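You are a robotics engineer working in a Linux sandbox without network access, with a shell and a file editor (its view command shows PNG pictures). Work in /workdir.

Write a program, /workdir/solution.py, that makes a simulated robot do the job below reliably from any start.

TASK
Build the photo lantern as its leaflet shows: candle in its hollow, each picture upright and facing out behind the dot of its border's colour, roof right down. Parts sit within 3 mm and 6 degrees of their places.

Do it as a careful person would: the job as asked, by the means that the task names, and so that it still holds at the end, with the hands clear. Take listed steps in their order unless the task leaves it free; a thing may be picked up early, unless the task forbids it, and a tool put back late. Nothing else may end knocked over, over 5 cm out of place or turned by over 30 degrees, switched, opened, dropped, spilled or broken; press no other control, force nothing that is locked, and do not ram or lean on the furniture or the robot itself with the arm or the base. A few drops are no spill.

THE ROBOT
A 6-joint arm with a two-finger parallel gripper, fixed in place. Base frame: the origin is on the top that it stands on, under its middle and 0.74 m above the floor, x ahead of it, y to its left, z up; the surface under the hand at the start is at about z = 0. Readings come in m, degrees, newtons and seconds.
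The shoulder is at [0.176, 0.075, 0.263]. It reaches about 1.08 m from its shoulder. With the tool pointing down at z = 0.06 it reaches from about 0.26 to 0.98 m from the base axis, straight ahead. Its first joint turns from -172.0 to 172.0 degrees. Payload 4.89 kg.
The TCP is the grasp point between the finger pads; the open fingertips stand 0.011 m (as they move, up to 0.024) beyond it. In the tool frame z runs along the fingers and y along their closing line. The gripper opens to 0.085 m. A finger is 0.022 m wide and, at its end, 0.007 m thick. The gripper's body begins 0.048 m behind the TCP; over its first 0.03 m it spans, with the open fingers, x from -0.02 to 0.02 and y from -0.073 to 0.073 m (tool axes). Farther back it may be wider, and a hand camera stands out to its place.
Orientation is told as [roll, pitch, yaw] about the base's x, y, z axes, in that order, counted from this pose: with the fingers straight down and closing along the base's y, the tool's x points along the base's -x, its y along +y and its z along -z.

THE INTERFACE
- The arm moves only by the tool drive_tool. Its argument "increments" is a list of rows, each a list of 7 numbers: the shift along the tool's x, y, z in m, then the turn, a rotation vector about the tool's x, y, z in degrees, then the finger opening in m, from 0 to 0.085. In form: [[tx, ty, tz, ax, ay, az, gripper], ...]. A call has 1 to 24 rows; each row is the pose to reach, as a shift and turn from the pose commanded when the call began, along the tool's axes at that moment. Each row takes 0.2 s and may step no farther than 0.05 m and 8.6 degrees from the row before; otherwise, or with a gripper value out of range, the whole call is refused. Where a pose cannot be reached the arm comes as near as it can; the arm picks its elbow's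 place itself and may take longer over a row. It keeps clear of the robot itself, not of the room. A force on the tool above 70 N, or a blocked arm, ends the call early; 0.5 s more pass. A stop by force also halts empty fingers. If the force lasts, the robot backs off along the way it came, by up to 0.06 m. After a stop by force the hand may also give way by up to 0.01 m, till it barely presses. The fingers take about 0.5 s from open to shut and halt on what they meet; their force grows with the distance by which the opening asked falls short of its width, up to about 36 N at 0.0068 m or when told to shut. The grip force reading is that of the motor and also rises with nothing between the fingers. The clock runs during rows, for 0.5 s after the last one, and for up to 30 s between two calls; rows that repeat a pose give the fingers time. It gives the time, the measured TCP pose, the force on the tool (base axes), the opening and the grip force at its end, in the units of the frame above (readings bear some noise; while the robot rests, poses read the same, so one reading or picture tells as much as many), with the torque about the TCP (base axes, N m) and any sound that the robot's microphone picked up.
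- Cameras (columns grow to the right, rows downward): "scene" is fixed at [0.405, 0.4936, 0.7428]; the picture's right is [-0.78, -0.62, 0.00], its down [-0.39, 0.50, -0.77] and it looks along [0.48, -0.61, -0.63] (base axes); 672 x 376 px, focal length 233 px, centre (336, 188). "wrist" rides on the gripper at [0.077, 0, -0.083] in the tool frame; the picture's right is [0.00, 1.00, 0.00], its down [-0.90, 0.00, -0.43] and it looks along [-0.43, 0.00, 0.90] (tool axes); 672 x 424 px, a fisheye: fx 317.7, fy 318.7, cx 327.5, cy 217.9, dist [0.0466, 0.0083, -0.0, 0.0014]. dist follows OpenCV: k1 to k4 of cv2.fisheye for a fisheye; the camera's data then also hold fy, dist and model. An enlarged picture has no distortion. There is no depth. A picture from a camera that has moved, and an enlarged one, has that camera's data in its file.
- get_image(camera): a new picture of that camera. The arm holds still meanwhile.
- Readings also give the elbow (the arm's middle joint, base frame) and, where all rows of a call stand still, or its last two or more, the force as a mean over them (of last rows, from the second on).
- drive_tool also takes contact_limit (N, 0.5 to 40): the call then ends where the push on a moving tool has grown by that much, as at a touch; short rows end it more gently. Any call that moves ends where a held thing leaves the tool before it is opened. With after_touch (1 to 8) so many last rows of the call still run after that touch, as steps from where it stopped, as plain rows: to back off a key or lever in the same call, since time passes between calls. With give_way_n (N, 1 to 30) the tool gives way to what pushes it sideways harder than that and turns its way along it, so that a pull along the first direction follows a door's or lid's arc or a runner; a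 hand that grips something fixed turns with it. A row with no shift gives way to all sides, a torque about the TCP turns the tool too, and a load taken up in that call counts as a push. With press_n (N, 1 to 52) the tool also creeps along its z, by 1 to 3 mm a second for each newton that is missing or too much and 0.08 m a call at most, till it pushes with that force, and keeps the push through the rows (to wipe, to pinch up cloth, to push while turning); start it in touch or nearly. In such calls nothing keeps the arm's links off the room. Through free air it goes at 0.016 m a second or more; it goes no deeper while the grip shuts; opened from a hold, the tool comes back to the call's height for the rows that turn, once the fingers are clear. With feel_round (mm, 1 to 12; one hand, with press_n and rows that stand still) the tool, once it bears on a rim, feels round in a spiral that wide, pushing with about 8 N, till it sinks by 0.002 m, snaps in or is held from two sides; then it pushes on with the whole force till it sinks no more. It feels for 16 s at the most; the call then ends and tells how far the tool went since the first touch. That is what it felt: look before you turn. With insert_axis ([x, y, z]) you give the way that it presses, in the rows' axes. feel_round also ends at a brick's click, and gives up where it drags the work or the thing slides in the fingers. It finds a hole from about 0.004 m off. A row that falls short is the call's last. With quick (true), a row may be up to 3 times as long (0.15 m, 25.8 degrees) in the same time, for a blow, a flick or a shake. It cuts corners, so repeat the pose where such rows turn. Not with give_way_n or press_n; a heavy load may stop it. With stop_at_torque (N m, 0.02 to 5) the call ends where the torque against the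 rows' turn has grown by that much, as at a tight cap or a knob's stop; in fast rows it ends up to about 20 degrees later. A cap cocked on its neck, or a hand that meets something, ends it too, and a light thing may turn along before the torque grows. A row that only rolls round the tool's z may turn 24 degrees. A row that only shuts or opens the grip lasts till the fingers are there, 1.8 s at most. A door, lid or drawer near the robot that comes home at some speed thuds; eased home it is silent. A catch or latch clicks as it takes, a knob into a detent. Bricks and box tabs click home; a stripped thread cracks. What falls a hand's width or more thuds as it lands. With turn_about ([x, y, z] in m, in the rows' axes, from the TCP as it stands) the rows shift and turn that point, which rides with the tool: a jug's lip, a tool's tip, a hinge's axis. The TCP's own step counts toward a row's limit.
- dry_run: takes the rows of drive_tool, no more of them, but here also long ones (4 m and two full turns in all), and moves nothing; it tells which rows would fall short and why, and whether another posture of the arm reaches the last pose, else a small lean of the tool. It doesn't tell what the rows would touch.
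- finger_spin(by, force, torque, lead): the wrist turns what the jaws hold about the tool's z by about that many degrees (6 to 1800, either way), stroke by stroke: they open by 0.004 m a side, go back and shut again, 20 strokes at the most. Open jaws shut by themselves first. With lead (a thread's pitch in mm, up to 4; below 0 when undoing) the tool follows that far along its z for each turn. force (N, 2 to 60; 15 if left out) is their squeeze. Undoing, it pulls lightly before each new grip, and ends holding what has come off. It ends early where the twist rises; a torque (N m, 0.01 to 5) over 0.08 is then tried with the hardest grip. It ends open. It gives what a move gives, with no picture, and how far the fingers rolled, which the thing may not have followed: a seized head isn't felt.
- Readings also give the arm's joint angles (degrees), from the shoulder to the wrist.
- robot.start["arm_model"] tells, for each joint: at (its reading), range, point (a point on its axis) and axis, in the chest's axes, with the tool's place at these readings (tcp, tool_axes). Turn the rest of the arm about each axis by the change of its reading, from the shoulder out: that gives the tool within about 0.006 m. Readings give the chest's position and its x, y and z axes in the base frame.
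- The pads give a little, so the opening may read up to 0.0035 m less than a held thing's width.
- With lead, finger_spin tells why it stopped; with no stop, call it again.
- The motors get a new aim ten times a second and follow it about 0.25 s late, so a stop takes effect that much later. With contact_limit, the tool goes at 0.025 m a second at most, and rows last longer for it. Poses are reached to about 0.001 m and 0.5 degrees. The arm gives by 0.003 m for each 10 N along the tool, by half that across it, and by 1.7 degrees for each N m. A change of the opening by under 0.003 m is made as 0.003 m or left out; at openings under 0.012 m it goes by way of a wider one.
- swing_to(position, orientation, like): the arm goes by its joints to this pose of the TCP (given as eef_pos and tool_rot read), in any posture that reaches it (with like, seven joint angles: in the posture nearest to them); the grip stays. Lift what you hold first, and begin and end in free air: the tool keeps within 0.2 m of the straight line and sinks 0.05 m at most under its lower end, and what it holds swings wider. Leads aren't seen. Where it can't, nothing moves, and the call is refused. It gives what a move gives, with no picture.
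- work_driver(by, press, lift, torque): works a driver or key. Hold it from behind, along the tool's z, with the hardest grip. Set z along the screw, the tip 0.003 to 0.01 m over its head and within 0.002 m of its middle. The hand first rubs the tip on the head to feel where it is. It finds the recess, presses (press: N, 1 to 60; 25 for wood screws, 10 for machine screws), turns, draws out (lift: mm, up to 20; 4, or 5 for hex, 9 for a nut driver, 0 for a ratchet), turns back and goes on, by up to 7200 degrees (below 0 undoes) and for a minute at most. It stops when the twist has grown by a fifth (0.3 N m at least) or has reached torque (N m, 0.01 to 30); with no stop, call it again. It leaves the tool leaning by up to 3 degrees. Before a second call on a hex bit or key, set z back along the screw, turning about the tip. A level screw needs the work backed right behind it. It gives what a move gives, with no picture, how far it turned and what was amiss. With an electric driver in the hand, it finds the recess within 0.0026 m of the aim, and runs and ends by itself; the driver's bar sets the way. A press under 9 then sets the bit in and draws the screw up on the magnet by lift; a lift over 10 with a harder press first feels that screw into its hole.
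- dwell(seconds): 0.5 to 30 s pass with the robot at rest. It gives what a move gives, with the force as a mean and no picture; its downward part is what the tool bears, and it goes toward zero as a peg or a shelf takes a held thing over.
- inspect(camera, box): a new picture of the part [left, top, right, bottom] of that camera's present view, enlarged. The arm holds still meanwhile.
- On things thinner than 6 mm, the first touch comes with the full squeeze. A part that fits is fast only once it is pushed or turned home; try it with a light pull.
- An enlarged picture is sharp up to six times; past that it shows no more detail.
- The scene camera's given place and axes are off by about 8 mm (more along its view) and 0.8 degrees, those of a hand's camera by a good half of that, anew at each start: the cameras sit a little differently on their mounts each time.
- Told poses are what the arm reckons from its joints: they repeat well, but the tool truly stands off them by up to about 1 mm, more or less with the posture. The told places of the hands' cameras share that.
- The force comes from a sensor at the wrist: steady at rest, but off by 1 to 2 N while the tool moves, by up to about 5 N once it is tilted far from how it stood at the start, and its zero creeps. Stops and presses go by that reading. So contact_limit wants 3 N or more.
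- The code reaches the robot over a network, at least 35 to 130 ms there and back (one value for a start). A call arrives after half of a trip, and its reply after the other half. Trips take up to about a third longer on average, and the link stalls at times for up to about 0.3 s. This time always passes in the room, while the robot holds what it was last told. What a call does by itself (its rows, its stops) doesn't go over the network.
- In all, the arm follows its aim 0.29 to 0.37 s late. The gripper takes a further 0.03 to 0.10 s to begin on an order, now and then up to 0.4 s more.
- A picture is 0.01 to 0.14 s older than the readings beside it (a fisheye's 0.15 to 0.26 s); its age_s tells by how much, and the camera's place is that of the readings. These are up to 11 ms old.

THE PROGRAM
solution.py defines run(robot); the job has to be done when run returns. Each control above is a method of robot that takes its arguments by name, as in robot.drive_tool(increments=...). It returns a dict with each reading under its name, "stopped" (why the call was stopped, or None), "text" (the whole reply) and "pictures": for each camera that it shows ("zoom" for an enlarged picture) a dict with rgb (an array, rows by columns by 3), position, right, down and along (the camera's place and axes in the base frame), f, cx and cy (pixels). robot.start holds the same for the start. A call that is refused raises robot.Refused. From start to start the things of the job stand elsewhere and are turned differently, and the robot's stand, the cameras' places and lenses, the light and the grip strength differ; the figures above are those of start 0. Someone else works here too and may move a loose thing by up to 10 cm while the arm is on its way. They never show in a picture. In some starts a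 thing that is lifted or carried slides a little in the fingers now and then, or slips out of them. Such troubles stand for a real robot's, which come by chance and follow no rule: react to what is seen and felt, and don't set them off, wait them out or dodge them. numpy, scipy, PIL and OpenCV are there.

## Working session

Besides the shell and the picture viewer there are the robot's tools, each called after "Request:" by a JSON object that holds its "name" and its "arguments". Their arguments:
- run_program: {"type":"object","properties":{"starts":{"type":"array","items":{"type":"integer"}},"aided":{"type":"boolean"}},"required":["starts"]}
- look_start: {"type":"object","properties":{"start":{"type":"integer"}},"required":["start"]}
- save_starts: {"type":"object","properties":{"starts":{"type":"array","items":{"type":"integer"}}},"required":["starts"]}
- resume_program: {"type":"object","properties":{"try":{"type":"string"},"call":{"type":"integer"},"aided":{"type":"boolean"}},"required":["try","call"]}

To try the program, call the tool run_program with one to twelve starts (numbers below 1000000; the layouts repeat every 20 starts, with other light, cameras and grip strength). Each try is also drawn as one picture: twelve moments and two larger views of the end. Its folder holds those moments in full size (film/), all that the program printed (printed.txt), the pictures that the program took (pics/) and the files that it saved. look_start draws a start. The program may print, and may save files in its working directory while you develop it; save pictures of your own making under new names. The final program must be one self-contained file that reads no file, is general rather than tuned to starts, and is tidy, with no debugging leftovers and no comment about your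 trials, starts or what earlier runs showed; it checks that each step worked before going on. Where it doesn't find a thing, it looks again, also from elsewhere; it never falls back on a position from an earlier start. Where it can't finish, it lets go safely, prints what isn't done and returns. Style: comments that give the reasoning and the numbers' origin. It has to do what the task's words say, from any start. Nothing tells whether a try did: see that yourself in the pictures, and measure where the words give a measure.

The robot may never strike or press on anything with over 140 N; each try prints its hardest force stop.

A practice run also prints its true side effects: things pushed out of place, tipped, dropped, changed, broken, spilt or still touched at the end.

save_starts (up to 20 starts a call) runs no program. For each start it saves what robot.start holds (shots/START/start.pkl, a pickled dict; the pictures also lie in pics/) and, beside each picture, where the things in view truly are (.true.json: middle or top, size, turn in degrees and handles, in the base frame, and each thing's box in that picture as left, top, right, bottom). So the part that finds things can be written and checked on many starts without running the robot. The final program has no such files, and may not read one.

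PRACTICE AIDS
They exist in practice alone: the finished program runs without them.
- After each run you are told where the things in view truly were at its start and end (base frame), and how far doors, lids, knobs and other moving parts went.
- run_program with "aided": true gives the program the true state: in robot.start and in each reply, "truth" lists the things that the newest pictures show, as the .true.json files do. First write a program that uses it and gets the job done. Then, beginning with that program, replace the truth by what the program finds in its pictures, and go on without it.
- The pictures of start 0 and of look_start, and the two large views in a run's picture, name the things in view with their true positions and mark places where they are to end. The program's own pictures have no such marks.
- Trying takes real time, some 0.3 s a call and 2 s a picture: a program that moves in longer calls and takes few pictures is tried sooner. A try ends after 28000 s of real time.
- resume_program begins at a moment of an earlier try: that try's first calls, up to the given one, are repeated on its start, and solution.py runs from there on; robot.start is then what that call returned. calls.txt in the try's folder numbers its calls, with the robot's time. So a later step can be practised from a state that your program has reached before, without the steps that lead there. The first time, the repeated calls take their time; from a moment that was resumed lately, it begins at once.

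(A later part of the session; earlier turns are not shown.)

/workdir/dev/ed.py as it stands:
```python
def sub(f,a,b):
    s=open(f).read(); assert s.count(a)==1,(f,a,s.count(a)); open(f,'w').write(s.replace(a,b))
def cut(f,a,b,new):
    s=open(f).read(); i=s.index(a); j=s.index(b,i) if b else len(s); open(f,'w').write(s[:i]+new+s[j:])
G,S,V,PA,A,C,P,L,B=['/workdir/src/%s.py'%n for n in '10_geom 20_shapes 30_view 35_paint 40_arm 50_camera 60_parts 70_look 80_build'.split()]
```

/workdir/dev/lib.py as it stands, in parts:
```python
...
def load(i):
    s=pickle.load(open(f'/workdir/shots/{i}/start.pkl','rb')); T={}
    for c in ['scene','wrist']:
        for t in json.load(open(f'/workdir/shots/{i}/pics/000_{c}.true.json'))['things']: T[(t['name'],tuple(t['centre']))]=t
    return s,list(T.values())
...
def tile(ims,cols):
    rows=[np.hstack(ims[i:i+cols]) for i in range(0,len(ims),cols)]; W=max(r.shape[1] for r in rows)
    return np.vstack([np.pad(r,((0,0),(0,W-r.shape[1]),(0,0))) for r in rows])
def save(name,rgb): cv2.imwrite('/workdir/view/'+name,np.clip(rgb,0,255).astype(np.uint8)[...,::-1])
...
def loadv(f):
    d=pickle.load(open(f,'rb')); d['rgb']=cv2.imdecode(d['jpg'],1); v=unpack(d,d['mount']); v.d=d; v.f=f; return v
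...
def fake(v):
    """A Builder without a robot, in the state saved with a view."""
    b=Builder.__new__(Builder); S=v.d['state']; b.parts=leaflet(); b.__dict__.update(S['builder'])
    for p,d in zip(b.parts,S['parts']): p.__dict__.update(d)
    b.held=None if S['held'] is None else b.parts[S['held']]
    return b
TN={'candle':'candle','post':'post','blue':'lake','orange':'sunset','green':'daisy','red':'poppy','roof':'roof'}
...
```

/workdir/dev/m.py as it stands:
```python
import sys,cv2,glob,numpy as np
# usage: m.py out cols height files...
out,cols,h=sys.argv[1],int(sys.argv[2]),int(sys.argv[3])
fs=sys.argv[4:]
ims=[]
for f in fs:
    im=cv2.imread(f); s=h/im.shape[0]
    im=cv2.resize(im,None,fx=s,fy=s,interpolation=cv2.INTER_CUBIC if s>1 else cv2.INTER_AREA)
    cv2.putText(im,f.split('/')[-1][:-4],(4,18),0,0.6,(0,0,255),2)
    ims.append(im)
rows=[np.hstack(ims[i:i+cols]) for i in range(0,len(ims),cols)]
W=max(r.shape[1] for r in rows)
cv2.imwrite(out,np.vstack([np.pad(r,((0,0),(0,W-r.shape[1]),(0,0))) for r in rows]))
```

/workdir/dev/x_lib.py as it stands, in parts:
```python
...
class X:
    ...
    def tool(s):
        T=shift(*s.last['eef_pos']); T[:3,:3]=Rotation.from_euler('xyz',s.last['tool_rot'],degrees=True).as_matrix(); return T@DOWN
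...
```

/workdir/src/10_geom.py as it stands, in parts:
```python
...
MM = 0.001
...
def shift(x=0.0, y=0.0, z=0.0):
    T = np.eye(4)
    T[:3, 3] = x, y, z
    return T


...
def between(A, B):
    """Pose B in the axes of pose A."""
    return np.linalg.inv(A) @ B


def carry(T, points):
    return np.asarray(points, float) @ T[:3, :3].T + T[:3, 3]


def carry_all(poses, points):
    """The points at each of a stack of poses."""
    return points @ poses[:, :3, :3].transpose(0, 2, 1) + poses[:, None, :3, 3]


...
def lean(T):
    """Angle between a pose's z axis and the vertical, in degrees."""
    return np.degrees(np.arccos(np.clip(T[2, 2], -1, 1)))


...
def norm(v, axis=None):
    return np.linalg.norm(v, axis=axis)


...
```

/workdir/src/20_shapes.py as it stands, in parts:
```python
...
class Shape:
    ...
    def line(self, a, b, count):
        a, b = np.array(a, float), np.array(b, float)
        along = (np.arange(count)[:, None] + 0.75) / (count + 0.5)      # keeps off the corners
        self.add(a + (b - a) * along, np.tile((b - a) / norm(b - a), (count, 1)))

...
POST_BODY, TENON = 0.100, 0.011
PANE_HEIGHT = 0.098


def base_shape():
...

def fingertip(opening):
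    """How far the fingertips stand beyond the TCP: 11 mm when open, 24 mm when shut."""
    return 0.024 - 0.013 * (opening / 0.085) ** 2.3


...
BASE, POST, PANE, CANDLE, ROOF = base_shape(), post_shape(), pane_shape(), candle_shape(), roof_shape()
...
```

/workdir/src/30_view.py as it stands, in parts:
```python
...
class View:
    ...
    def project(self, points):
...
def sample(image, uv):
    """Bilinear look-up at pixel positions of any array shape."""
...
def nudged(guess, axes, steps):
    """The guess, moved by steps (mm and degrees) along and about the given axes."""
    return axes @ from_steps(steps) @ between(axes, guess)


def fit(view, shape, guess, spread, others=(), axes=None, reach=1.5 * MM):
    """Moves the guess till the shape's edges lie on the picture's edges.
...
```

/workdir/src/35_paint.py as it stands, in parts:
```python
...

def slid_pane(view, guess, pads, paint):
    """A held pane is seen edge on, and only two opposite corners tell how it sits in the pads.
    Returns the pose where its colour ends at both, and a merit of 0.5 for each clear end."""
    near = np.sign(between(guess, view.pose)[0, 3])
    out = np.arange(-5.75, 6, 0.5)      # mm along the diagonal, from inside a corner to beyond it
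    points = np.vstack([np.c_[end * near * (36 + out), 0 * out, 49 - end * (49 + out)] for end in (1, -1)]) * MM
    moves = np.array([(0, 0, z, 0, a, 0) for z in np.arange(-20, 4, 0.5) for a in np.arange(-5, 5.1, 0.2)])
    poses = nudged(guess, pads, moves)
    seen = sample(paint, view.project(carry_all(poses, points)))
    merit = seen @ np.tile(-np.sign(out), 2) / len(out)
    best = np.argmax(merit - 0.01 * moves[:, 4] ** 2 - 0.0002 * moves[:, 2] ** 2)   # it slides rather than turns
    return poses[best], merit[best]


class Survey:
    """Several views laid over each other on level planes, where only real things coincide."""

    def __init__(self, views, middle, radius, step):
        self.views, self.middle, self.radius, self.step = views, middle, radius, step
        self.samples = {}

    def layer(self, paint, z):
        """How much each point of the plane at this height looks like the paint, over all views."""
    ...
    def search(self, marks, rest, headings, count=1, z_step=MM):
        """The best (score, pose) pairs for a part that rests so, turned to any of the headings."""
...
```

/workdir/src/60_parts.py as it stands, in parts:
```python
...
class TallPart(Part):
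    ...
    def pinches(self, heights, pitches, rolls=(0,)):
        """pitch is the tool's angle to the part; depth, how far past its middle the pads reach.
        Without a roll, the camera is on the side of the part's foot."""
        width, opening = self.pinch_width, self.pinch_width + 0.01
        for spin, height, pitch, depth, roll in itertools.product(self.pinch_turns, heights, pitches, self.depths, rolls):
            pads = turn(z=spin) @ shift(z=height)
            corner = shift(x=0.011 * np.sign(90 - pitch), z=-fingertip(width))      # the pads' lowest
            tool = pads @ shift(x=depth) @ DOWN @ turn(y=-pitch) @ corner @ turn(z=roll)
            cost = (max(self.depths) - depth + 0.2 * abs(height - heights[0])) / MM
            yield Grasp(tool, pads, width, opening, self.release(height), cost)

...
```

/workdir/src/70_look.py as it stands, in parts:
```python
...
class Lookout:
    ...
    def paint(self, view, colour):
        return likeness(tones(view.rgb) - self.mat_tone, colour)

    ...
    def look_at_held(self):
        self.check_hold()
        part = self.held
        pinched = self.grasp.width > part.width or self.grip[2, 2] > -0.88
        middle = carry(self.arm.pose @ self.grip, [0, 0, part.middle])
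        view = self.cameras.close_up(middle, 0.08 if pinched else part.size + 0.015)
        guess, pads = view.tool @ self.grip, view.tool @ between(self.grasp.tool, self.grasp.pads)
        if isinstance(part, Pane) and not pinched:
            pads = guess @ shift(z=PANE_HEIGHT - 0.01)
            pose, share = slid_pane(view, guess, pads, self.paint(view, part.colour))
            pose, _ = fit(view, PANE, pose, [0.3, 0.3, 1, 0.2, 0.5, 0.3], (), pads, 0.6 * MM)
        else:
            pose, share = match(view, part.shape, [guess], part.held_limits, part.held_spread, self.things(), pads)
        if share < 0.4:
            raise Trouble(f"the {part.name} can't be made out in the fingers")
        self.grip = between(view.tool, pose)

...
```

```bash
cd /workdir && awk '/ 484.5 /{f=1} f' runs/050_start159/log.txt | cut -c1-230 | head -60; grep -A1 find_parts runs/050_start159/log.txt | cut -c1-900; python3 dev/m.py view/a.png 3 560 runs/050_start159/v07[18].jpg runs/050_start159/v08[02].jpg runs/050_start159/v09[01].jpg
```

```text
 484.5        TRUTH held green pane: centre in tool [-23.44  -7.66  69.95] minus belief [-13.15  -7.83  17.07] tilt 15 (belief 0.2) dyaw 7.1
 484.5     fit 088 look_at_held PANE [ 0.15 -0.15  0.16  0.05  0.14  0.19] share 0.28 n 75
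 484.5   !! TROUBLE in place the green pane can't be made out in the fingers at [467.1 -46.3 300. ]
 484.5   !! TROUBLE in install the green pane can't be made out in the fingers at [467.1 -46.3 300. ]
 484.5 regroup (call 435)
 484.5 find_base 
 488.6        TRUTH held green pane: centre in tool [-23.09  -7.77  69.25] minus belief [-12.8   -7.93  16.37] tilt 24 (belief 10.2) dyaw 7.7
 488.6     match 089 confirms BASE [-0.06 -0.06 -0.74  0.01 -0.   -0.01] share 1.00 n 74
 488.6 install green pane (call 439)
 488.6 place green pane 
 491.6       drive travel {} left [ -1.89  -4.03  -0.34   4.43   2.64 -27.86] F [-0.5, 0.6, 0.4] w 0.0 stopped in row 10: the held thing left the tool []
 491.6   !! TROUBLE in place the arm didn't get there (stopped in row 10: the held thing left the tool; the commanded pose is now the measured one) at [463.3 -45.1 299.9]
 491.6   !! TROUBLE in install the arm didn't get there (stopped in row 10: the held thing left the tool; the commanded pose is now the measured one) at [463.3 -45.1 299.9]
 491.6 regroup (call 442)
 493.2 find_base 
 496.2     match 090 confirms BASE [-0.03  0.16 -0.76  0.   -0.   -0.01] share 0.86 n 73
 496.2 install green pane (call 447)
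 496.2 check green pane 
 498.1     match 091 locate_base BASE [ 0.69 -0.2  -0.68  0.    0.   -0.04] share 1.00 n 59
 498.1     fit 091 measure PANE [-0.37  0.04 -0.06 -0.17 -0.13  0.1 ] share 0.15 n 71
 498.1     match 091 measure PANE [-0.13 -0.25 82.12 -0.09  0.09  0.23] share 0.21 n 53
 502.1     match 092 locate_base BASE [-0.77  0.31  0.22  0.    0.    0.03] share 0.48 n 110
 502.1   !! TROUBLE in check the base isn't where it was at [494.3 -57.1 300. ]
 502.1   !! TROUBLE in install the base isn't where it was at [494.3 -57.1 300. ]
 502.1 regroup (call 453)
 502.1 find_base 
 506.1     match 093 confirms BASE [-0.45 -0.05 -0.13  0.   -0.    0.03] share 0.85 n 75
 506.1 install green pane (call 457)
 506.1 check green pane 
 507.9     match 094 locate_base BASE [ 0.52  0.05 -0.01 -0.    0.   -0.  ] share 1.00 n 59
 507.9     fit 094 measure PANE [ 0.02 -0.19  0.06 -0.31  0.25 -0.11] share 0.07 n 70
 507.9     match 094 measure PANE [-0.08  0.1  85.88 -0.2  -0.15  0.79] share 0.20 n 54
 512.1     match 095 locate_base BASE [-0.99  0.17  0.02 -0.    0.   -0.09] share 0.47 n 110
 512.1   !! TROUBLE in check the base isn't where it was at [493.1 -56.7 300. ]
 512.1   !! TROUBLE in install the base isn't where it was at [493.1 -56.7 300. ]
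 512.1 regroup (call 463)
 512.1 find_base 
 516.0     match 096 confirms BASE [-0.68  0.08  0.08  0.   -0.    0.02] share 0.86 n 74
 516.0 install green pane (call 467)
 516.0 check green pane 
 517.9     match 097 locate_base BASE [ 0.51  0.1  -0.1  -0.    0.   -0.03] share 1.00 n 59
 517.9     fit 097 measure PANE [-0.09  0.14 -0.03 -0.02 -0.14 -0.18] share 0.08 n 72
 517.9     match 097 measure PANE [ 0.14 -0.16 82.13  0.07 -0.1   0.75] share 0.22 n 55
 521.9     match 098 locate_base BASE [-0.66  0.05  0.16  0.    0.   -0.04] share 0.47 n 94
 521.9   !! TROUBLE in check the base isn't where it was at [494.7 -55.4 300.3]
 521.9   !! TROUBLE in install the base isn't where it was at [494.7 -55.4 300.3]
 521.9 park 
  34.0 find_parts 
  49.5     base [494.25 -56.04  35.12   0.     0.   159.99] [('candle', [496, 111, 9, 0, 0, 0]), ('post 1', [715, 177, 23, 0, 0, -135]), ('post 2', [595, 60, 23, 0, 0, -135]), ('post 3', [673, 138, 23, 0, 0, -135]), ('post 4', [634, 99, 23, 0, 0, -135]), ('blue pane', [286, -303, 9, 0, 0, 45]), ('orange pane', [1006, 441, 9, 0, 0, 155]), ('green pane', [289, -138, 9, 0, 0, 45]), ('red pane', [205, -222, 9, 0, 0, 45]), ('roof', [547, 189, 9, 0, 0, 45])]
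```

View /workdir/view/a.png

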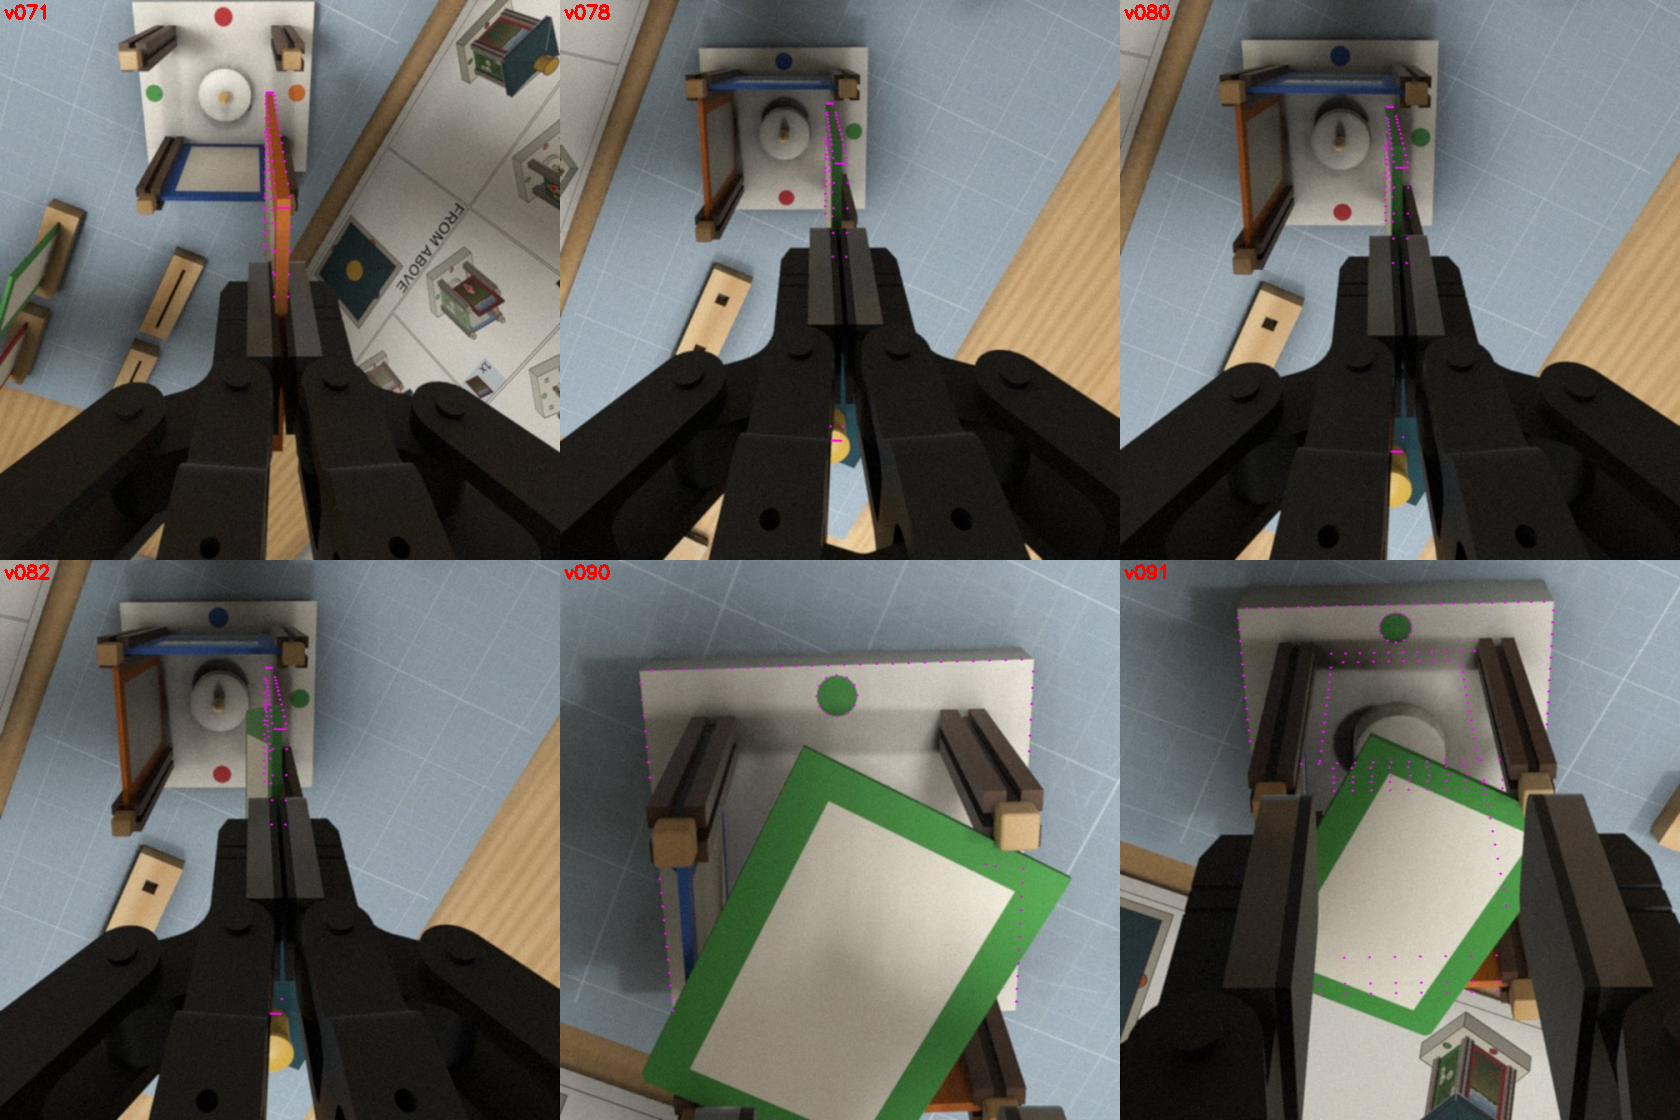

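```bash
cd /workdir && cat dev/lib.py; grep -h "TRUTH held" runs/0[2-5]*/log.txt | python3 -c "
import sys,re,collections
import numpy as np
d=collections.defaultdict(list)
for l in sys.stdin:
    m=re.search(r'held (\w+).*minus belief \[([^\]]*)\]',l)
    if m:
        v=[float(x) for x in m.group(2).split()]
        if abs(v[2])>5: d[m.group(1)].append(round(v[2]))
for k,v in d.items(): print(k,sorted(collections.Counter(v).items()))
"
```

```text
import glob,pickle,json,sys,time
exec(compile(''.join(open(_f).read() for _f in sorted(glob.glob('/workdir/src/[1-8]*.py'))),'all','exec'))
np.set_printoptions(suppress=True,linewidth=170,precision=2)
def picpose(p):
    T=np.eye(4); u,_,v=np.linalg.svd(np.array([p['right'],p['down'],p['along']]).T); T[:3,:3]=u@v; T[:3,3]=p['position']; return T
def load(i):
    s=pickle.load(open(f'/workdir/shots/{i}/start.pkl','rb')); T={}
    for c in ['scene','wrist']:
        for t in json.load(open(f'/workdir/shots/{i}/pics/000_{c}.true.json'))['things']: T[(t['name'],tuple(t['centre']))]=t
    return s,list(T.values())
def named(T,n): return [t for t in T if n in t['name']]
def tile(ims,cols):
    rows=[np.hstack(ims[i:i+cols]) for i in range(0,len(ims),cols)]; W=max(r.shape[1] for r in rows)
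    return np.vstack([np.pad(r,((0,0),(0,W-r.shape[1]),(0,0))) for r in rows])
def save(name,rgb): cv2.imwrite('/workdir/view/'+name,np.clip(rgb,0,255).astype(np.uint8)[...,::-1])
TOLD=shift(0.077, 0, -0.0835) @ turn(y=-25.5) @ turn(z=90)
def unpack(d,mount=None):
    mount=TOLD if mount is None else mount
    p=dict(rgb=d['rgb'],f=d['focal'][0],fy=d['focal'][1],cx=d['centre'][0],cy=d['centre'][1],dist=d['dist'],model='fisheye' if d['dist'] is not None else None)
    return View(p,d['tool']@mount,[(hand_shape(d['width']),d['tool'])],d['tool'])
def datas():
    for f in sorted(glob.glob('/workdir/runs/01[23]_*/data.pkl'),key=lambda f:int(f.split('start')[1].split('/')[0])):
        D=pickle.load(open(f,'rb')); D['truth']=list({(t['name'],tuple(t['centre'])):t for t in D['truth']}.values()); D['n']=int(f.split('start')[1].split('/')[0]); yield D
def loadv(f):
    d=pickle.load(open(f,'rb')); d['rgb']=cv2.imdecode(d['jpg'],1); v=unpack(d,d['mount']); v.d=d; v.f=f; return v
def overlay(v,items,scale=1):
    im=cv2.resize(v.rgb.astype(np.uint8),None,fx=scale,fy=scale,interpolation=cv2.INTER_CUBIC)
    for sh,T,oth in items:
        for u in v.outline(sh,T,oth)[1]: cv2.circle(im,tuple(np.int32(((u+.5)*scale-.5)*16)),16,(255,0,255),-1,cv2.LINE_AA,4)
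    return im
def fake(v):
    """A Builder without a robot, in the state saved with a view."""
    b=Builder.__new__(Builder); S=v.d['state']; b.parts=leaflet(); b.__dict__.update(S['builder'])
    for p,d in zip(b.parts,S['parts']): p.__dict__.update(d)
    b.held=None if S['held'] is None else b.parts[S['held']]
    return b
TN={'candle':'candle','post':'post','blue':'lake','orange':'sunset','green':'daisy','red':'poppy','roof':'roof'}
def cen(p,T): return carry(T,[0,0,{'candle':.0175,'post':.05,'roof':.0335}.get(p.name.split()[0],.049)])
def near_truth(v,p,T):
    c=cen(p,T); t=min([t for t in v.d['truth'] if TN[p.name.split()[0]] in t['name']] or [dict(centre=[9,9,9],tilt=0,yaw=0)],key=lambda t:norm(t['centre']-c))
    return 'off %s lean %.1f (true %s)'%(((c-t['centre'])*1000).round(1),lean(T),t['tilt'])
def episodes(run):
    """[(kind, views)] for consecutive survey / examine views"""
    out=[]
    for f in sorted(glob.glob('/workdir/runs/%s/v*.pkl'%run)):
        by=pickle.load(open(f,'rb'))['by']; k='survey' if 'survey' in by and 'find_parts' not in by else 'examine' if 'examine' in by and 'right_way_up' not in by else None
        if out and out[-1][0]==k and len(out[-1][1])<4: out[-1][1].append(f)
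        else: out.append((k,[f]))
    return [e for e in out if e[0]]
orange [(5, 1), (6, 1), (8, 1), (10, 1), (22, 1)]
red [(6, 6), (8, 1), (10, 1)]
roof [(-15, 1), (10, 3)]
green [(5, 2), (7, 1), (16, 3), (17, 5), (18, 1), (19, 2), (20, 1), (23, 1)]
blue [(-26, 1), (-24, 2), (-21, 1), (5, 1), (6, 1), (7, 2), (8, 2), (9, 1), (11, 1), (12, 1), (14, 1), (15, 1), (16, 1), (17, 3), (183, 2)]
post [(-20, 1), (-6, 2), (10, 28), (11, 139), (12, 1), (14, 3), (15, 6), (16, 1)]
candle [(5, 1), (6, 1)]
```

```bash
cd /workdir && cat > dev/s10.py <<'E'
# held pane views with their true slide
from lib import *
out=[]
for f in sorted(glob.glob('/workdir/runs/0[2-5]*/v*.pkl')):
    try: d=pickle.load(open(f,'rb'))
    except Exception as e: continue
    S=d.get('state')
    if 'look_at_held' not in d.get('by',()) or not S or S['held'] is None or not 5<=S['held']<=8 or not d['truth'] or not S.get('grasp') or S['grasp'][2]>0.004: continue
    g=S['builder']['grip']
    if g[2,2]>-0.88: continue
    name=S['parts'][S['held']]['name']; c=[t for t in d['truth'] if TN[name.split()[0]] in t['name']]
    if not c: continue
    nominal=d['tool']@np.linalg.inv(S['grasp'][0]); e=carry(np.linalg.inv(nominal),c[0]['centre'])*1000-[0,0,49]
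    pitch=round(180-lean(S['grasp'][0]))*np.sign(S['grasp'][0][0,2]*S['grasp'][0][1,1])
    out.append((f,name,e,pitch,c[0]['tilt']))
pickle.dump(out,open('/workdir/dev/held.pkl','wb')); print(len(out))
import collections
print(collections.Counter(o[3] for o in out))
for o in out:
    if abs(o[2][2])>4 or abs(o[2][0])>4: print(o[0][14:],o[1],o[2].round(1),o[3],o[4])
E
cd dev && python3 s10.py
```

```text
287
Counter({np.float64(0.0): 240, np.float64(-12.0): 22, np.float64(24.0): 19, np.float64(12.0): 6})
028_start0/v052.pkl blue pane [ 1.4  0.2 -8.2] 0.0 1
028_start0/v054.pkl blue pane [ 0.9 -0.2 -7.3] 0.0 1
028_start0/v066.pkl green pane [-1.4 -0.2 -4.4] 0.0 0
028_start0/v068.pkl green pane [-1.2  0.2 -4.4] 0.0 1
036_start3/v137.pkl blue pane [  0.    0.4 -12.1] 0.0 0
036_start3/v139.pkl blue pane [ -0.2  -0.4 -12.6] 0.0 0
039_start5/v021.pkl red pane [ 4.4  0.6 -0.7] 0.0 0
039_start5/v023.pkl red pane [ 4.9  0.1 -0.9] 0.0 2
040_start14/v066.pkl green pane [ 4.3 -0.6 -0.3] 0.0 1
040_start17/v065.pkl blue pane [  0.5  -0.6 -16.4] 0.0 1
040_start17/v067.pkl blue pane [ -0.1  -0.5 -16.1] 0.0 1
040_start7/v066.pkl green pane [ 4.5 -0.1  0.6] 0.0 0
040_start7/v068.pkl green pane [ 4.5 -0.   0. ] 0.0 2
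041_start101/v052.pkl blue pane [ 4.2 -0.7  0.7] 0.0 0
041_start101/v054.pkl blue pane [ 4.6 -0.8  0.9] 0.0 2
041_start102/v059.pkl orange pane [ 3.6  0.7 -5.8] 0.0 1
041_start102/v061.pkl orange pane [ 3.9 -0.  -5.3] 0.0 2
041_start102/v073.pkl red pane [ 0.8 -1.2 -5.8] 0.0 0
041_start102/v075.pkl red pane [ 0.3 -1.2 -4.7] 0.0 1
041_start103/v052.pkl blue pane [4.5 0.1 0.9] 0.0 0
041_start103/v054.pkl blue pane [4.1 0.9 0.8] 0.0 2
041_start104/v055.pkl blue pane [ 4.5 -0.4  0.4] 0.0 0
041_start104/v064.pkl orange pane [ 4.1 -0.2 -0.4] 0.0 2
041_start107/v068.pkl blue pane [ -0.8  -0.4 -13.7] 0.0 1
041_start107/v070.pkl blue pane [ -0.2  -1.  -13.5] 0.0 0
041_start107/v091.pkl red pane [ 0.6  0.5 -4.1] 0.0 0
041_start109/v054.pkl blue pane [  0.4  -0.2 -11.1] 0.0 0
041_start109/v056.pkl blue pane [  0.9  -0.5 -11.6] 0.0 0
041_start109/v061.pkl orange pane [ -1.1   0.1 -22.7] 0.0 0
041_start109/v063.pkl orange pane [ -1.    0.3 -22.4] 0.0 0
041_start109/v075.pkl red pane [ 0.6  0.2 -5.4] -12.0 1
041_start109/v077.pkl red pane [ 0.5  0.1 -5.1] -12.0 0
042_start111/v128.pkl blue pane [ -0.4  -0.2 -14.3] 0.0 0
042_start111/v130.pkl blue pane [ -0.    0.5 -14.1] 0.0 0
042_start122/v084.pkl blue pane [ 0.2  0.2 -4.8] 0.0 0
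042_start122/v086.pkl blue pane [ 0.1  0.1 -4.9] 0.0 0
046_start108/v101.pkl blue pane [-0.1 -0.7 21.2] 0.0 2
046_start108/v103.pkl blue pane [-0.9 -0.4 20.9] 0.0 6
047_start144/v065.pkl blue pane [ 4.6 -0.2  1. ] 0.0 0
047_start144/v067.pkl blue pane [4.8 0.1 0.8] 0.0 2
047_start149/v066.pkl green pane [  0.8  -0.2 -18.2] -12.0 0
047_start149/v068.pkl green pane [  0.4  -0.7 -18.4] -12.0 0
047_start150/v079.pkl green pane [-1.2 -0.1 -5.1] 0.0 0
047_start150/v081.pkl green pane [-1.  -0.8 -5.2] 0.0 0
047_start150/v086.pkl red pane [ 0.7 -0.4 -8.8] 12.0 2
047_start150/v088.pkl red pane [ 0.1 -0.7 -8.4] 12.0 0
050_start159/v078.pkl green pane [ -0.2   0.5 -23.6] -12.0 0
050_start159/v080.pkl green pane [ -0.7  -0.  -24.7] -12.0 2
050_start159/v082.pkl green pane [  9.8  -4.1 -23.7] -12.0 14
050_start159/v084.pkl green pane [  9.1  -4.8 -23.6] -12.0 14
050_start159/v086.pkl green pane [  8.5  -7.1 -24.2] -12.0 14
050_start159/v088.pkl green pane [  8.4  -7.7 -24.3] -12.0 15
```

```bash
cd /workdir && sed -n '/install orange/,/install green/p' runs/041_start109/log.txt | cut -c1-200 | grep -v locate_ ; cat > dev/s11.py <<'E'
from lib import *
H=pickle.load(open('held.pkl','rb')); D={o[0][14:-4]:o for o in H}
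ims=[]
for k in sys.argv[1:]:
    f,name,e,pitch,_=D[k]; v=loadv(f); S=v.d['state']; T=v.tool@np.linalg.inv(S['grasp'][0])@shift(0,0,e[2]*MM)
    near=np.sign(between(T,v.pose)[0,3])
    pts=carry(T,np.array([(near*36,0,0),(near*36,0,98),(near*11,0,98),(-near*11,0,98),(-near*36,0,98)])*MM); uv=v.project(pts)
    im=np.clip((v.rgb/255)**.6*255,0,255).astype(np.uint8).copy(); x=int(uv[1,0])
    for u in uv: cv2.line(im,(int(u[0])+18,int(u[1])),(int(u[0])+35,int(u[1])),(255,0,255),1)
    im=cv2.resize(np.pad(im,((0,max(0,672-len(im))),(0,0),(0,0)))[60:640,x-45:x+45],None,fx=1.7,fy=1.7,interpolation=cv2.INTER_CUBIC)
    cv2.putText(im,'%.0f p%d'%(-e[2],pitch),(2,16),0,.6,(255,0,0),2); ims.append(im)
save('a.png',tile(ims,12))
E
cd dev; python3 s11.py 041_start109/v061 047_start149/v066 040_start17/v065 050_start159/v078 041_start107/v068 047_start150/v086 041_start109/v054 042_start111/v128 041_start109/v075 041_start102/v059 047_start150/v079 040_start7/v066
```

```text
 323.9 install orange pane (call 281)
 323.9 pick orange pane 
 323.9 choose orange pane 
 323.9     -> (array([  0.,   0.,  98.,   0., 180.,   0.]), 'rel', 0, 'cost', 0, 'hand lean 0')
 327.6 choose orange pane 
 327.6     -> (array([  0.,   0.,  98.,   0., 180.,   0.]), 'rel', 0, 'cost', 0, 'hand lean 2')
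 327.6 take orange pane 
 335.1       drive take {'contact_limit': 6} left [-0.82 -0.31  0.51 -0.17  0.16  0.34] F [-0.4, -0.8, 0.3] w 0.0281  []
 342.0     grip [ 0.49  0.   98.5 ] w 0.002 lean 2.1 j7 -101.0
 342.0 place orange pane 
 346.0        TRUTH held orange pane: centre in tool [ 1.1  0.2 71.7] minus belief [ 0.73  0.2  22.2 ] tilt 0 (belief 0.3) dyaw -0.5
 346.0     fit 061 look_at_held PANE [-0.    0.14 -0.18  0.1   0.06  0.01] share 0.56 n 48
 346.0        TRUTH held orange pane: centre in tool [ 1.1  0.2 71.7] minus belief [ 0.62 -0.05  2.02] tilt 0 (belief 0.4) dyaw -0.5
 347.6        TRUTH held orange pane: centre in tool [ 0.98  0.32 71.39] minus belief [0.5  0.08 1.71] tilt 0 (belief 0.4) dyaw -0.5
 347.6     fit 063 look_at_held PANE [ 0.1  -0.    0.37  0.01  0.25  0.07] share 0.62 n 48
 347.6        TRUTH held orange pane: centre in tool [ 0.98  0.32 71.39] minus belief [0.69 0.07 0.08] tilt 0 (belief 0.5) dyaw -0.6
 351.9 lower orange pane 
 351.9     aim error [  0.24  -0.22 114.73  -0.28   0.06   0.01]
 354.9       drive lower {'contact_limit': 5} left [ 0.27  0.13  0.53 -0.   -0.    0.  ] F [-0.9, -1.0, -0.3] w 0.002  []
 359.2       drive lower {'contact_limit': 5} left [-0.63 -0.08 -0.67 -0.   -0.    0.  ] F [0.1, -0.8, -0.2] w 0.002  []
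 361.1       drive lower {'contact_limit': 5} left [ 0.31  0.11  8.33 -0.1  -0.   -0.  ] F [0.1, -0.9, 0.1] w 0.002 stopped in row 7: touch []
 361.1     height 0.3 [ 0.2  -0.52  0.33 -0.38  0.06  0.01]
 361.1 let_go 
 364.4 check orange pane 
 367.6     fit 065 measure PANE [-0.27 -0.71 -0.1  -0.13 -0.06 -0.16] share 1.00 n 73
 367.6     match 065 measure PANE [-0.58 -0.1  -0.27 -0.27 -0.17 -0.05] share 0.85 n 73
 367.6 install green pane (call 320)
```

View /workdir/view/a.png

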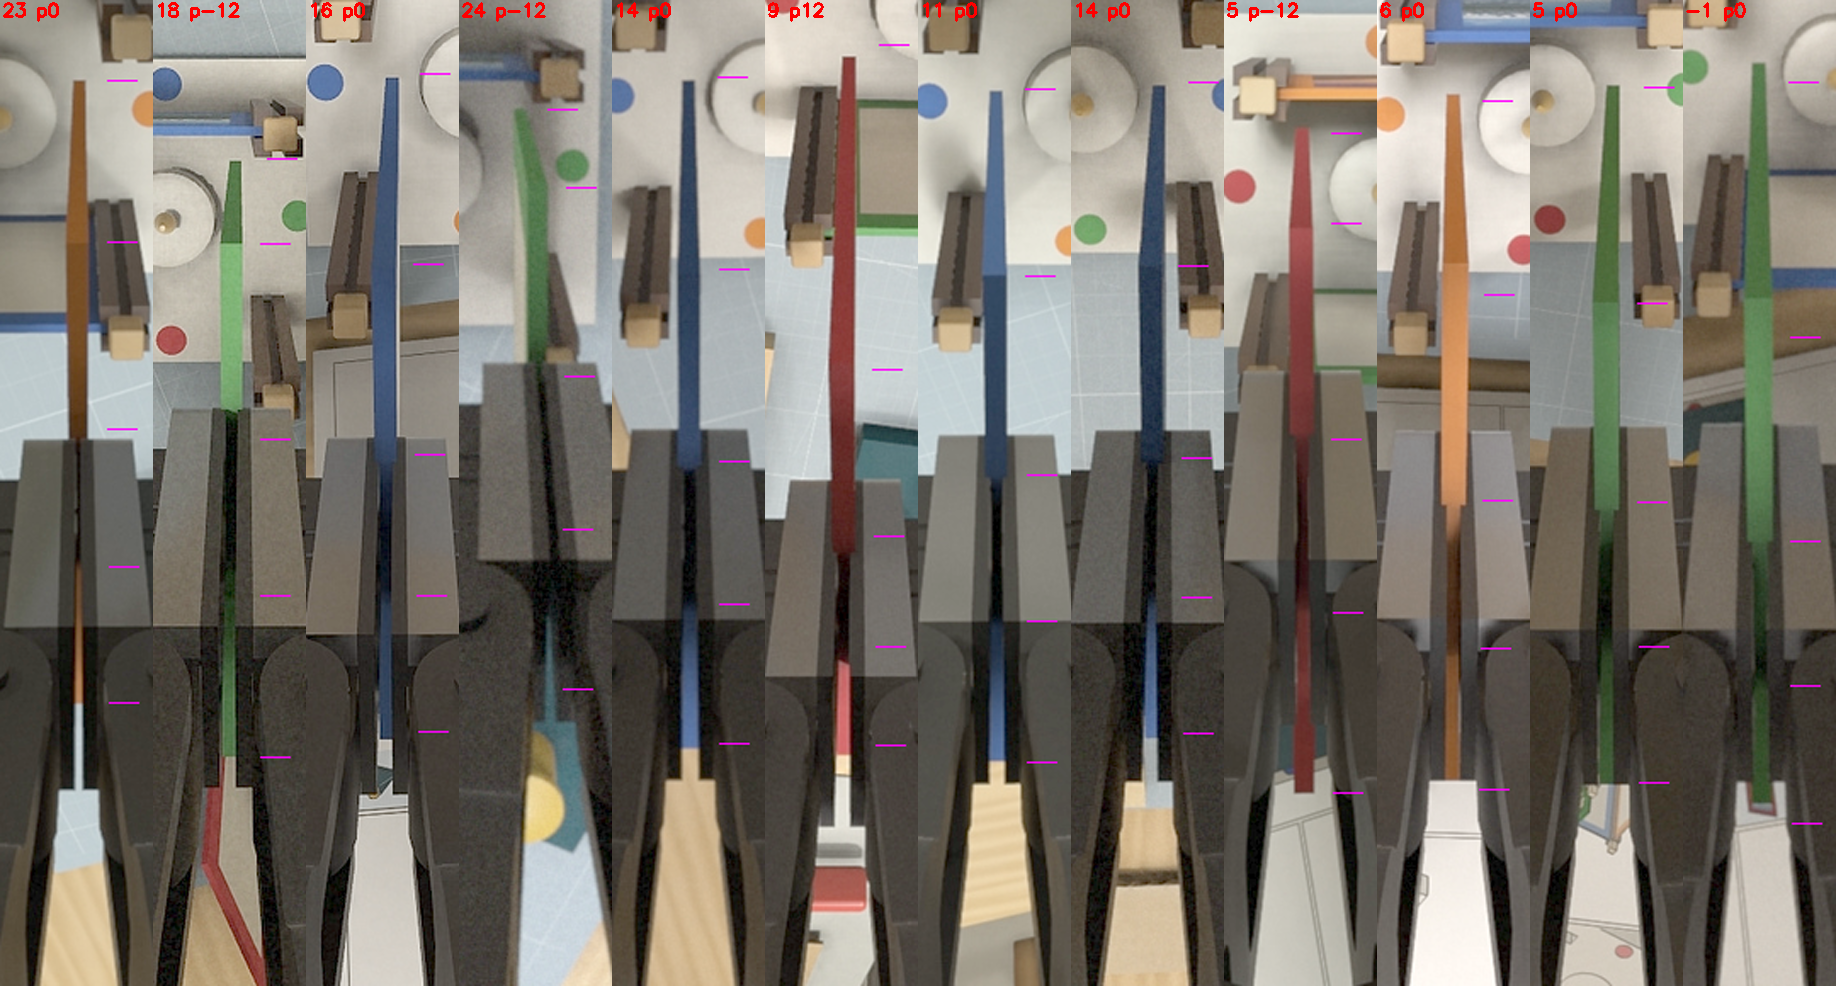

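```bash
cd /workdir && python3 - <<'E'
import sys; sys.path.insert(0,'dev')
from ed import *
cut(PA,'def slid_pane','class Survey','''def slid_pane(view, guess, pads, paint):
    """A held pane is seen edge on, and only two opposite corners tell how it sits in the pads.
    Returns the pose where its colour ends at both, and how clear the fainter end is, from 0 to 1."""
    near = np.sign(between(guess, view.pose)[0, 3])
    out = np.arange(-5.75, 6, 0.5)      # mm along the diagonal, from inside a corner to beyond it
    points = np.vstack([np.c_[end * near * (36 + out), 0 * out, 49 - end * (49 + out)] for end in (1, -1)]) * MM
    moves = np.array([(0, 0, z, 0, a, 0) for z in np.arange(-MAX_SLIDE, 6, 0.5) for a in np.arange(-5, 5.1, 0.2)])
    poses = nudged(guess, pads, moves)
    seen = sample(paint, view.project(carry_all(poses, points)))
    ends = seen.reshape(-1, 2, len(out)) @ -np.sign(out) * 2 / len(out)
    best = np.argmax(ends.mean(1) - 0.01 * moves[:, 4] ** 2 - 0.0002 * moves[:, 2] ** 2)    # it slides rather than turns
    return poses[best], ends[best].min()


''')
sub(S,'PANE_HEIGHT = 0.098\n','PANE_HEIGHT = 0.098\nMAX_SLIDE = 26          # mm; a part that slides farther has left the pads\n')
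E
cat > dev/s12.py <<'E'
from lib import *
H=pickle.load(open('held.pkl','rb')); R=[]
for f,name,e,pitch,tilt in H:
    if pitch==24: continue
    v=loadv(f); b=fake(v); p=b.held; guess=v.tool@b.grip; pads=guess@shift(z=PANE_HEIGHT-.01)
    pose,share=slid_pane(v,guess,pads,b.paint(v,p.colour))
    pose2,_=fit(v,PANE,pose,[0.3,0.3,1,0.2,0.5,0.3],(),pads,0.6*MM)
    c=[t for t in v.d['truth'] if TN[name.split()[0]] in t['name']][0]['centre']
    R.append((share,f[14:-4],name,pitch,e[2].round(1),(carry(np.linalg.inv(pose2),c)*1000-[0,0,49]).round(1)))
R.sort(key=lambda r:r[0])
for r in R[:25]: print(*r)
print('worst errors')
for r in sorted(R,key=lambda r:-norm(r[5]))[:15]: print(*r)
print(np.quantile([r[0] for r in R],[.05,.1,.25,.5]))
E
cd dev; python3 s12.py
```

```text
-0.03678886592388153 046_start108/v101 blue pane 0.0 21.2 [ 1.2 -0.6 17. ]
-0.0016020884116490681 046_start108/v103 blue pane 0.0 20.9 [ 0.6 -0.5 25.5]
-5.958194802720603e-07 050_start159/v088 green pane -12.0 -24.3 [  9.9  -7.9 -19. ]
-3.919765811192614e-07 050_start159/v084 green pane -12.0 -23.6 [ 10.5  -5.1 -19.3]
4.46081980243207e-08 050_start159/v086 green pane -12.0 -24.2 [ 10.1  -7.5 -19.6]
3.04174216952946e-07 050_start159/v082 green pane -12.0 -23.7 [ 11.4  -4.  -18. ]
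1.471200434603285e-05 050_start159/v078 green pane -12.0 -23.6 [  1.1   0.3 -18.1]
4.95075741350585e-05 050_start159/v080 green pane -12.0 -24.7 [  0.8  -0.3 -19.9]
0.19730191858181903 028_start0/v052 blue pane 0.0 -8.2 [-0.4  0.2 -6.4]
0.2963888028557007 028_start0/v054 blue pane 0.0 -7.3 [-0.8 -0.2 -4.5]
0.43404926908364533 028_start0/v066 green pane 0.0 -4.4 [-0.3 -0.3 -2.7]
0.4904924362604512 050_start159/v073 orange pane 0.0 -0.2 [-1.6 -0.8  1.1]
0.49114084185700685 050_start159/v071 orange pane 0.0 0.2 [-1.9 -0.8  1.4]
0.5656722273965761 030_start0/v072 green pane 0.0 -3.8 [ 0.2 -0.2 -1. ]
0.6175458114736188 050_start159/v052 blue pane 0.0 -0.7 [ 0.   0.5 -3. ]
0.6514680055471557 050_start159/v054 blue pane 0.0 0.2 [0.1 0.2 0.2]
0.713245114513762 028_start0/v068 green pane 0.0 -4.4 [-0.5  0.   0.9]
0.7423342768734317 030_start0/v074 green pane 0.0 -4.0 [ 0.4  0.1 -1.1]
0.7655796725487646 041_start100/v065 blue pane 0.0 0.8 [ 0.  -0.3  0.6]
0.8066350893358424 042_start114/v117 orange pane 0.0 1.7 [-0.4 -1.3  1.2]
0.8265438091051086 041_start100/v067 blue pane 0.0 0.9 [ 0.  -0.2  0.7]
0.8497205040511094 041_start100/v072 orange pane 0.0 0.4 [0.1 0.6 0.3]
0.8738414962540285 041_start100/v074 orange pane 0.0 0.3 [ 0.1 -0.   0.2]
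0.874621428495559 030_start0/v058 blue pane 0.0 -0.8 [ 0.1 -0.2 -0.2]
0.8796734958392459 034_start0/v036 orange pane 0.0 -0.7 [-0.2  0.1  0.1]
worst errors
-0.0016020884116490681 046_start108/v103 blue pane 0.0 20.9 [ 0.6 -0.5 25.5]
4.46081980243207e-08 050_start159/v086 green pane -12.0 -24.2 [ 10.1  -7.5 -19.6]
-5.958194802720603e-07 050_start159/v088 green pane -12.0 -24.3 [  9.9  -7.9 -19. ]
-3.919765811192614e-07 050_start159/v084 green pane -12.0 -23.6 [ 10.5  -5.1 -19.3]
3.04174216952946e-07 050_start159/v082 green pane -12.0 -23.7 [ 11.4  -4.  -18. ]
4.95075741350585e-05 050_start159/v080 green pane -12.0 -24.7 [  0.8  -0.3 -19.9]
1.471200434603285e-05 050_start159/v078 green pane -12.0 -23.6 [  1.1   0.3 -18.1]
-0.03678886592388153 046_start108/v101 blue pane 0.0 21.2 [ 1.2 -0.6 17. ]
0.19730191858181903 028_start0/v052 blue pane 0.0 -8.2 [-0.4  0.2 -6.4]
0.2963888028557007 028_start0/v054 blue pane 0.0 -7.3 [-0.8 -0.2 -4.5]
0.998670461336701 047_start144/v065 blue pane 0.0 1.0 [ 2.6 -0.2  3. ]
0.996438687042804 041_start101/v054 blue pane 0.0 0.9 [ 2.8 -0.3  2.8]
0.988726275483297 041_start104/v055 blue pane 0.0 0.4 [ 2.8 -0.6  2.7]
0.9960165374087548 041_start104/v062 orange pane 0.0 0.5 [ 1.7 -0.5  3.2]
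0.9933450710335592 041_start101/v052 blue pane 0.0 0.7 [ 2.4 -0.3  2.7]
[0.58 0.9  0.99 1.  ]
```

```bash
cd /workdir && python3 - <<'E'
import sys; sys.path.insert(0,'dev')
from ed import *
cut(PA,'def slid_pane','class Survey','''def slid_pane(view, guess, paint):
    """A held pane is seen edge on, so only the ends of its colour tell how it sits in the pads: the
    near lower corner, and the far upper one or else the point where its top runs in between the pads.
    Returns the pose that suits them best, and how clear the fainter end is, from 0 to 1."""
    moves = np.array([(0, 0, z, 0, a, 0) for z in np.arange(-MAX_SLIDE, 6, 0.5) for a in np.arange(-5, 5.1, 0.2)])
    poses = between(view.tool, nudged(guess, guess @ shift(z=PANE_HEIGHT - 0.01), moves))
    near = np.sign(between(guess, view.pose)[0, 3])
    out = np.arange(-5.75, 6, 0.5)      # mm, from inside an end to beyond it
    ends = [carry_all(poses, np.c_[end * near * (36 + out), 0 * out, 49 - end * (49 + out)] * MM) for end in (1, -1)]
    top, along = carry_all(poses, np.array([[0, 0, PANE_HEIGHT]])), poses[:, None, :3, 0]
    ends.append(top + along * ((PAD_HALF - top) / along)[..., :1] - np.outer(out * MM, [0, 0, 1]))
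    lower, upper, inlet = sample(paint, view.project(carry(view.tool, ends))) @ -np.sign(out) * 2 / len(out)
    upper = np.maximum(upper, 0.6 * inlet)      # shadow blurs the inlet by a millimetre or two
    best = np.argmax(lower + upper - 0.02 * moves[:, 4] ** 2 - 0.0004 * moves[:, 2] ** 2)   # it slides rather than turns
    return view.tool @ poses[best], min(lower[best], upper[best])


''')
sub(S,'def fingertip(','PAD_HALF = 0.011        # half a finger\'s width\n\n\ndef fingertip(')
sub(P,'shift(x=0.011 * np.sign','shift(x=PAD_HALF * np.sign')
sub(L,'''            pads = guess @ shift(z=PANE_HEIGHT - 0.01)
            pose, share = slid_pane(view, guess, pads, self.paint(view, part.colour))
''','''            pose, share = slid_pane(view, guess, self.paint(view, part.colour))
''')
E
sed -i 's/slid_pane(v,guess,pads,/slid_pane(v,guess,/; s/pads=guess@shift(z=PANE_HEIGHT-.01)/pads=v.tool@between(v.d["state"]["grasp"][0],v.d["state"]["grasp"][1])/' dev/s12.py; cd dev; python3 s12.py
```

```text
-2.0891427993774412e-06 046_start108/v103 blue pane 0.0 20.9 [ 0.5 -0.5 24. ]
-5.958194802720603e-07 050_start159/v088 green pane -12.0 -24.3 [  9.8  -7.9 -19. ]
-2.1292288288066175e-07 050_start159/v084 green pane -12.0 -23.6 [10.5 -4.6 -4.4]
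4.46081980243207e-08 050_start159/v086 green pane -12.0 -24.2 [  9.7  -7.5 -19.5]
1.381289779963287e-07 050_start159/v082 green pane -12.0 -23.7 [11.7 -4.2 -8.4]
6.794929504394531e-07 046_start108/v101 blue pane 0.0 21.2 [ 1.2 -0.6 17.1]
0.37000163312120493 050_start159/v080 green pane -12.0 -24.7 [  0.9  -0.3 -20.9]
0.43404926908364533 028_start0/v066 green pane 0.0 -4.4 [-0.3 -0.3 -2.7]
0.4904924362604512 050_start159/v073 orange pane 0.0 -0.2 [-1.5 -0.8  1.1]
0.49114084185700685 050_start159/v071 orange pane 0.0 0.2 [-1.9 -0.8  1.4]
0.5479459606983255 028_start0/v052 blue pane 0.0 -8.2 [ 0.1  0.2 -2.7]
0.5485018341604724 050_start159/v078 green pane -12.0 -23.6 [ 0.3  0.1 -7.7]
0.5656722273965761 030_start0/v072 green pane 0.0 -3.8 [ 0.2 -0.2 -1.2]
0.5773011681364096 028_start0/v054 blue pane 0.0 -7.3 [-0.6 -0.2 -2.6]
0.6175458114736188 050_start159/v052 blue pane 0.0 -0.7 [ 0.   0.5 -3. ]
0.6514680055471557 050_start159/v054 blue pane 0.0 0.2 [0.  0.2 0.2]
0.713245114513762 028_start0/v068 green pane 0.0 -4.4 [-0.5  0.   0.9]
0.7423342768734317 030_start0/v074 green pane 0.0 -4.0 [ 0.4  0.1 -1.1]
0.7655796725487646 041_start100/v065 blue pane 0.0 0.8 [ 0.  -0.3  0.6]
0.8066350893358424 042_start114/v117 orange pane 0.0 1.7 [-0.4 -1.3  1.1]
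0.8265438091051086 041_start100/v067 blue pane 0.0 0.9 [ 0.  -0.2  0.7]
0.8497205040511097 041_start100/v072 orange pane 0.0 0.4 [0.1 0.6 0.3]
0.8738414962540283 041_start100/v074 orange pane 0.0 0.3 [ 0.1 -0.   0.2]
0.874621428495559 030_start0/v058 blue pane 0.0 -0.8 [ 0.1 -0.2 -0.2]
0.8796734958392459 034_start0/v036 orange pane 0.0 -0.7 [-0.2  0.1  0.1]
worst errors
-2.0891427993774412e-06 046_start108/v103 blue pane 0.0 20.9 [ 0.5 -0.5 24. ]
4.46081980243207e-08 050_start159/v086 green pane -12.0 -24.2 [  9.7  -7.5 -19.5]
-5.958194802720603e-07 050_start159/v088 green pane -12.0 -24.3 [  9.8  -7.9 -19. ]
0.37000163312120493 050_start159/v080 green pane -12.0 -24.7 [  0.9  -0.3 -20.9]
6.794929504394531e-07 046_start108/v101 blue pane 0.0 21.2 [ 1.2 -0.6 17.1]
1.381289779963287e-07 050_start159/v082 green pane -12.0 -23.7 [11.7 -4.2 -8.4]
-2.1292288288066175e-07 050_start159/v084 green pane -12.0 -23.6 [10.5 -4.6 -4.4]
0.5485018341604724 050_start159/v078 green pane -12.0 -23.6 [ 0.3  0.1 -7.7]
0.998670461336701 047_start144/v065 blue pane 0.0 1.0 [ 2.6 -0.2  3. ]
0.996438687042804 041_start101/v054 blue pane 0.0 0.9 [ 2.8 -0.3  2.8]
0.988726275483297 041_start104/v055 blue pane 0.0 0.4 [ 2.8 -0.6  2.7]
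0.9960165374087548 041_start104/v062 orange pane 0.0 0.5 [ 1.7 -0.5  3.2]
0.9933450710335592 041_start101/v052 blue pane 0.0 0.7 [ 2.4 -0.3  2.7]
0.9983007377574799 041_start104/v057 blue pane 0.0 0.7 [ 2.  -1.1  2.8]
0.9882546885169489 040_start14/v059 orange pane 0.0 -0.2 [2.3 1.4 2.4]
[0.59 0.9  0.99 1.  ]
```

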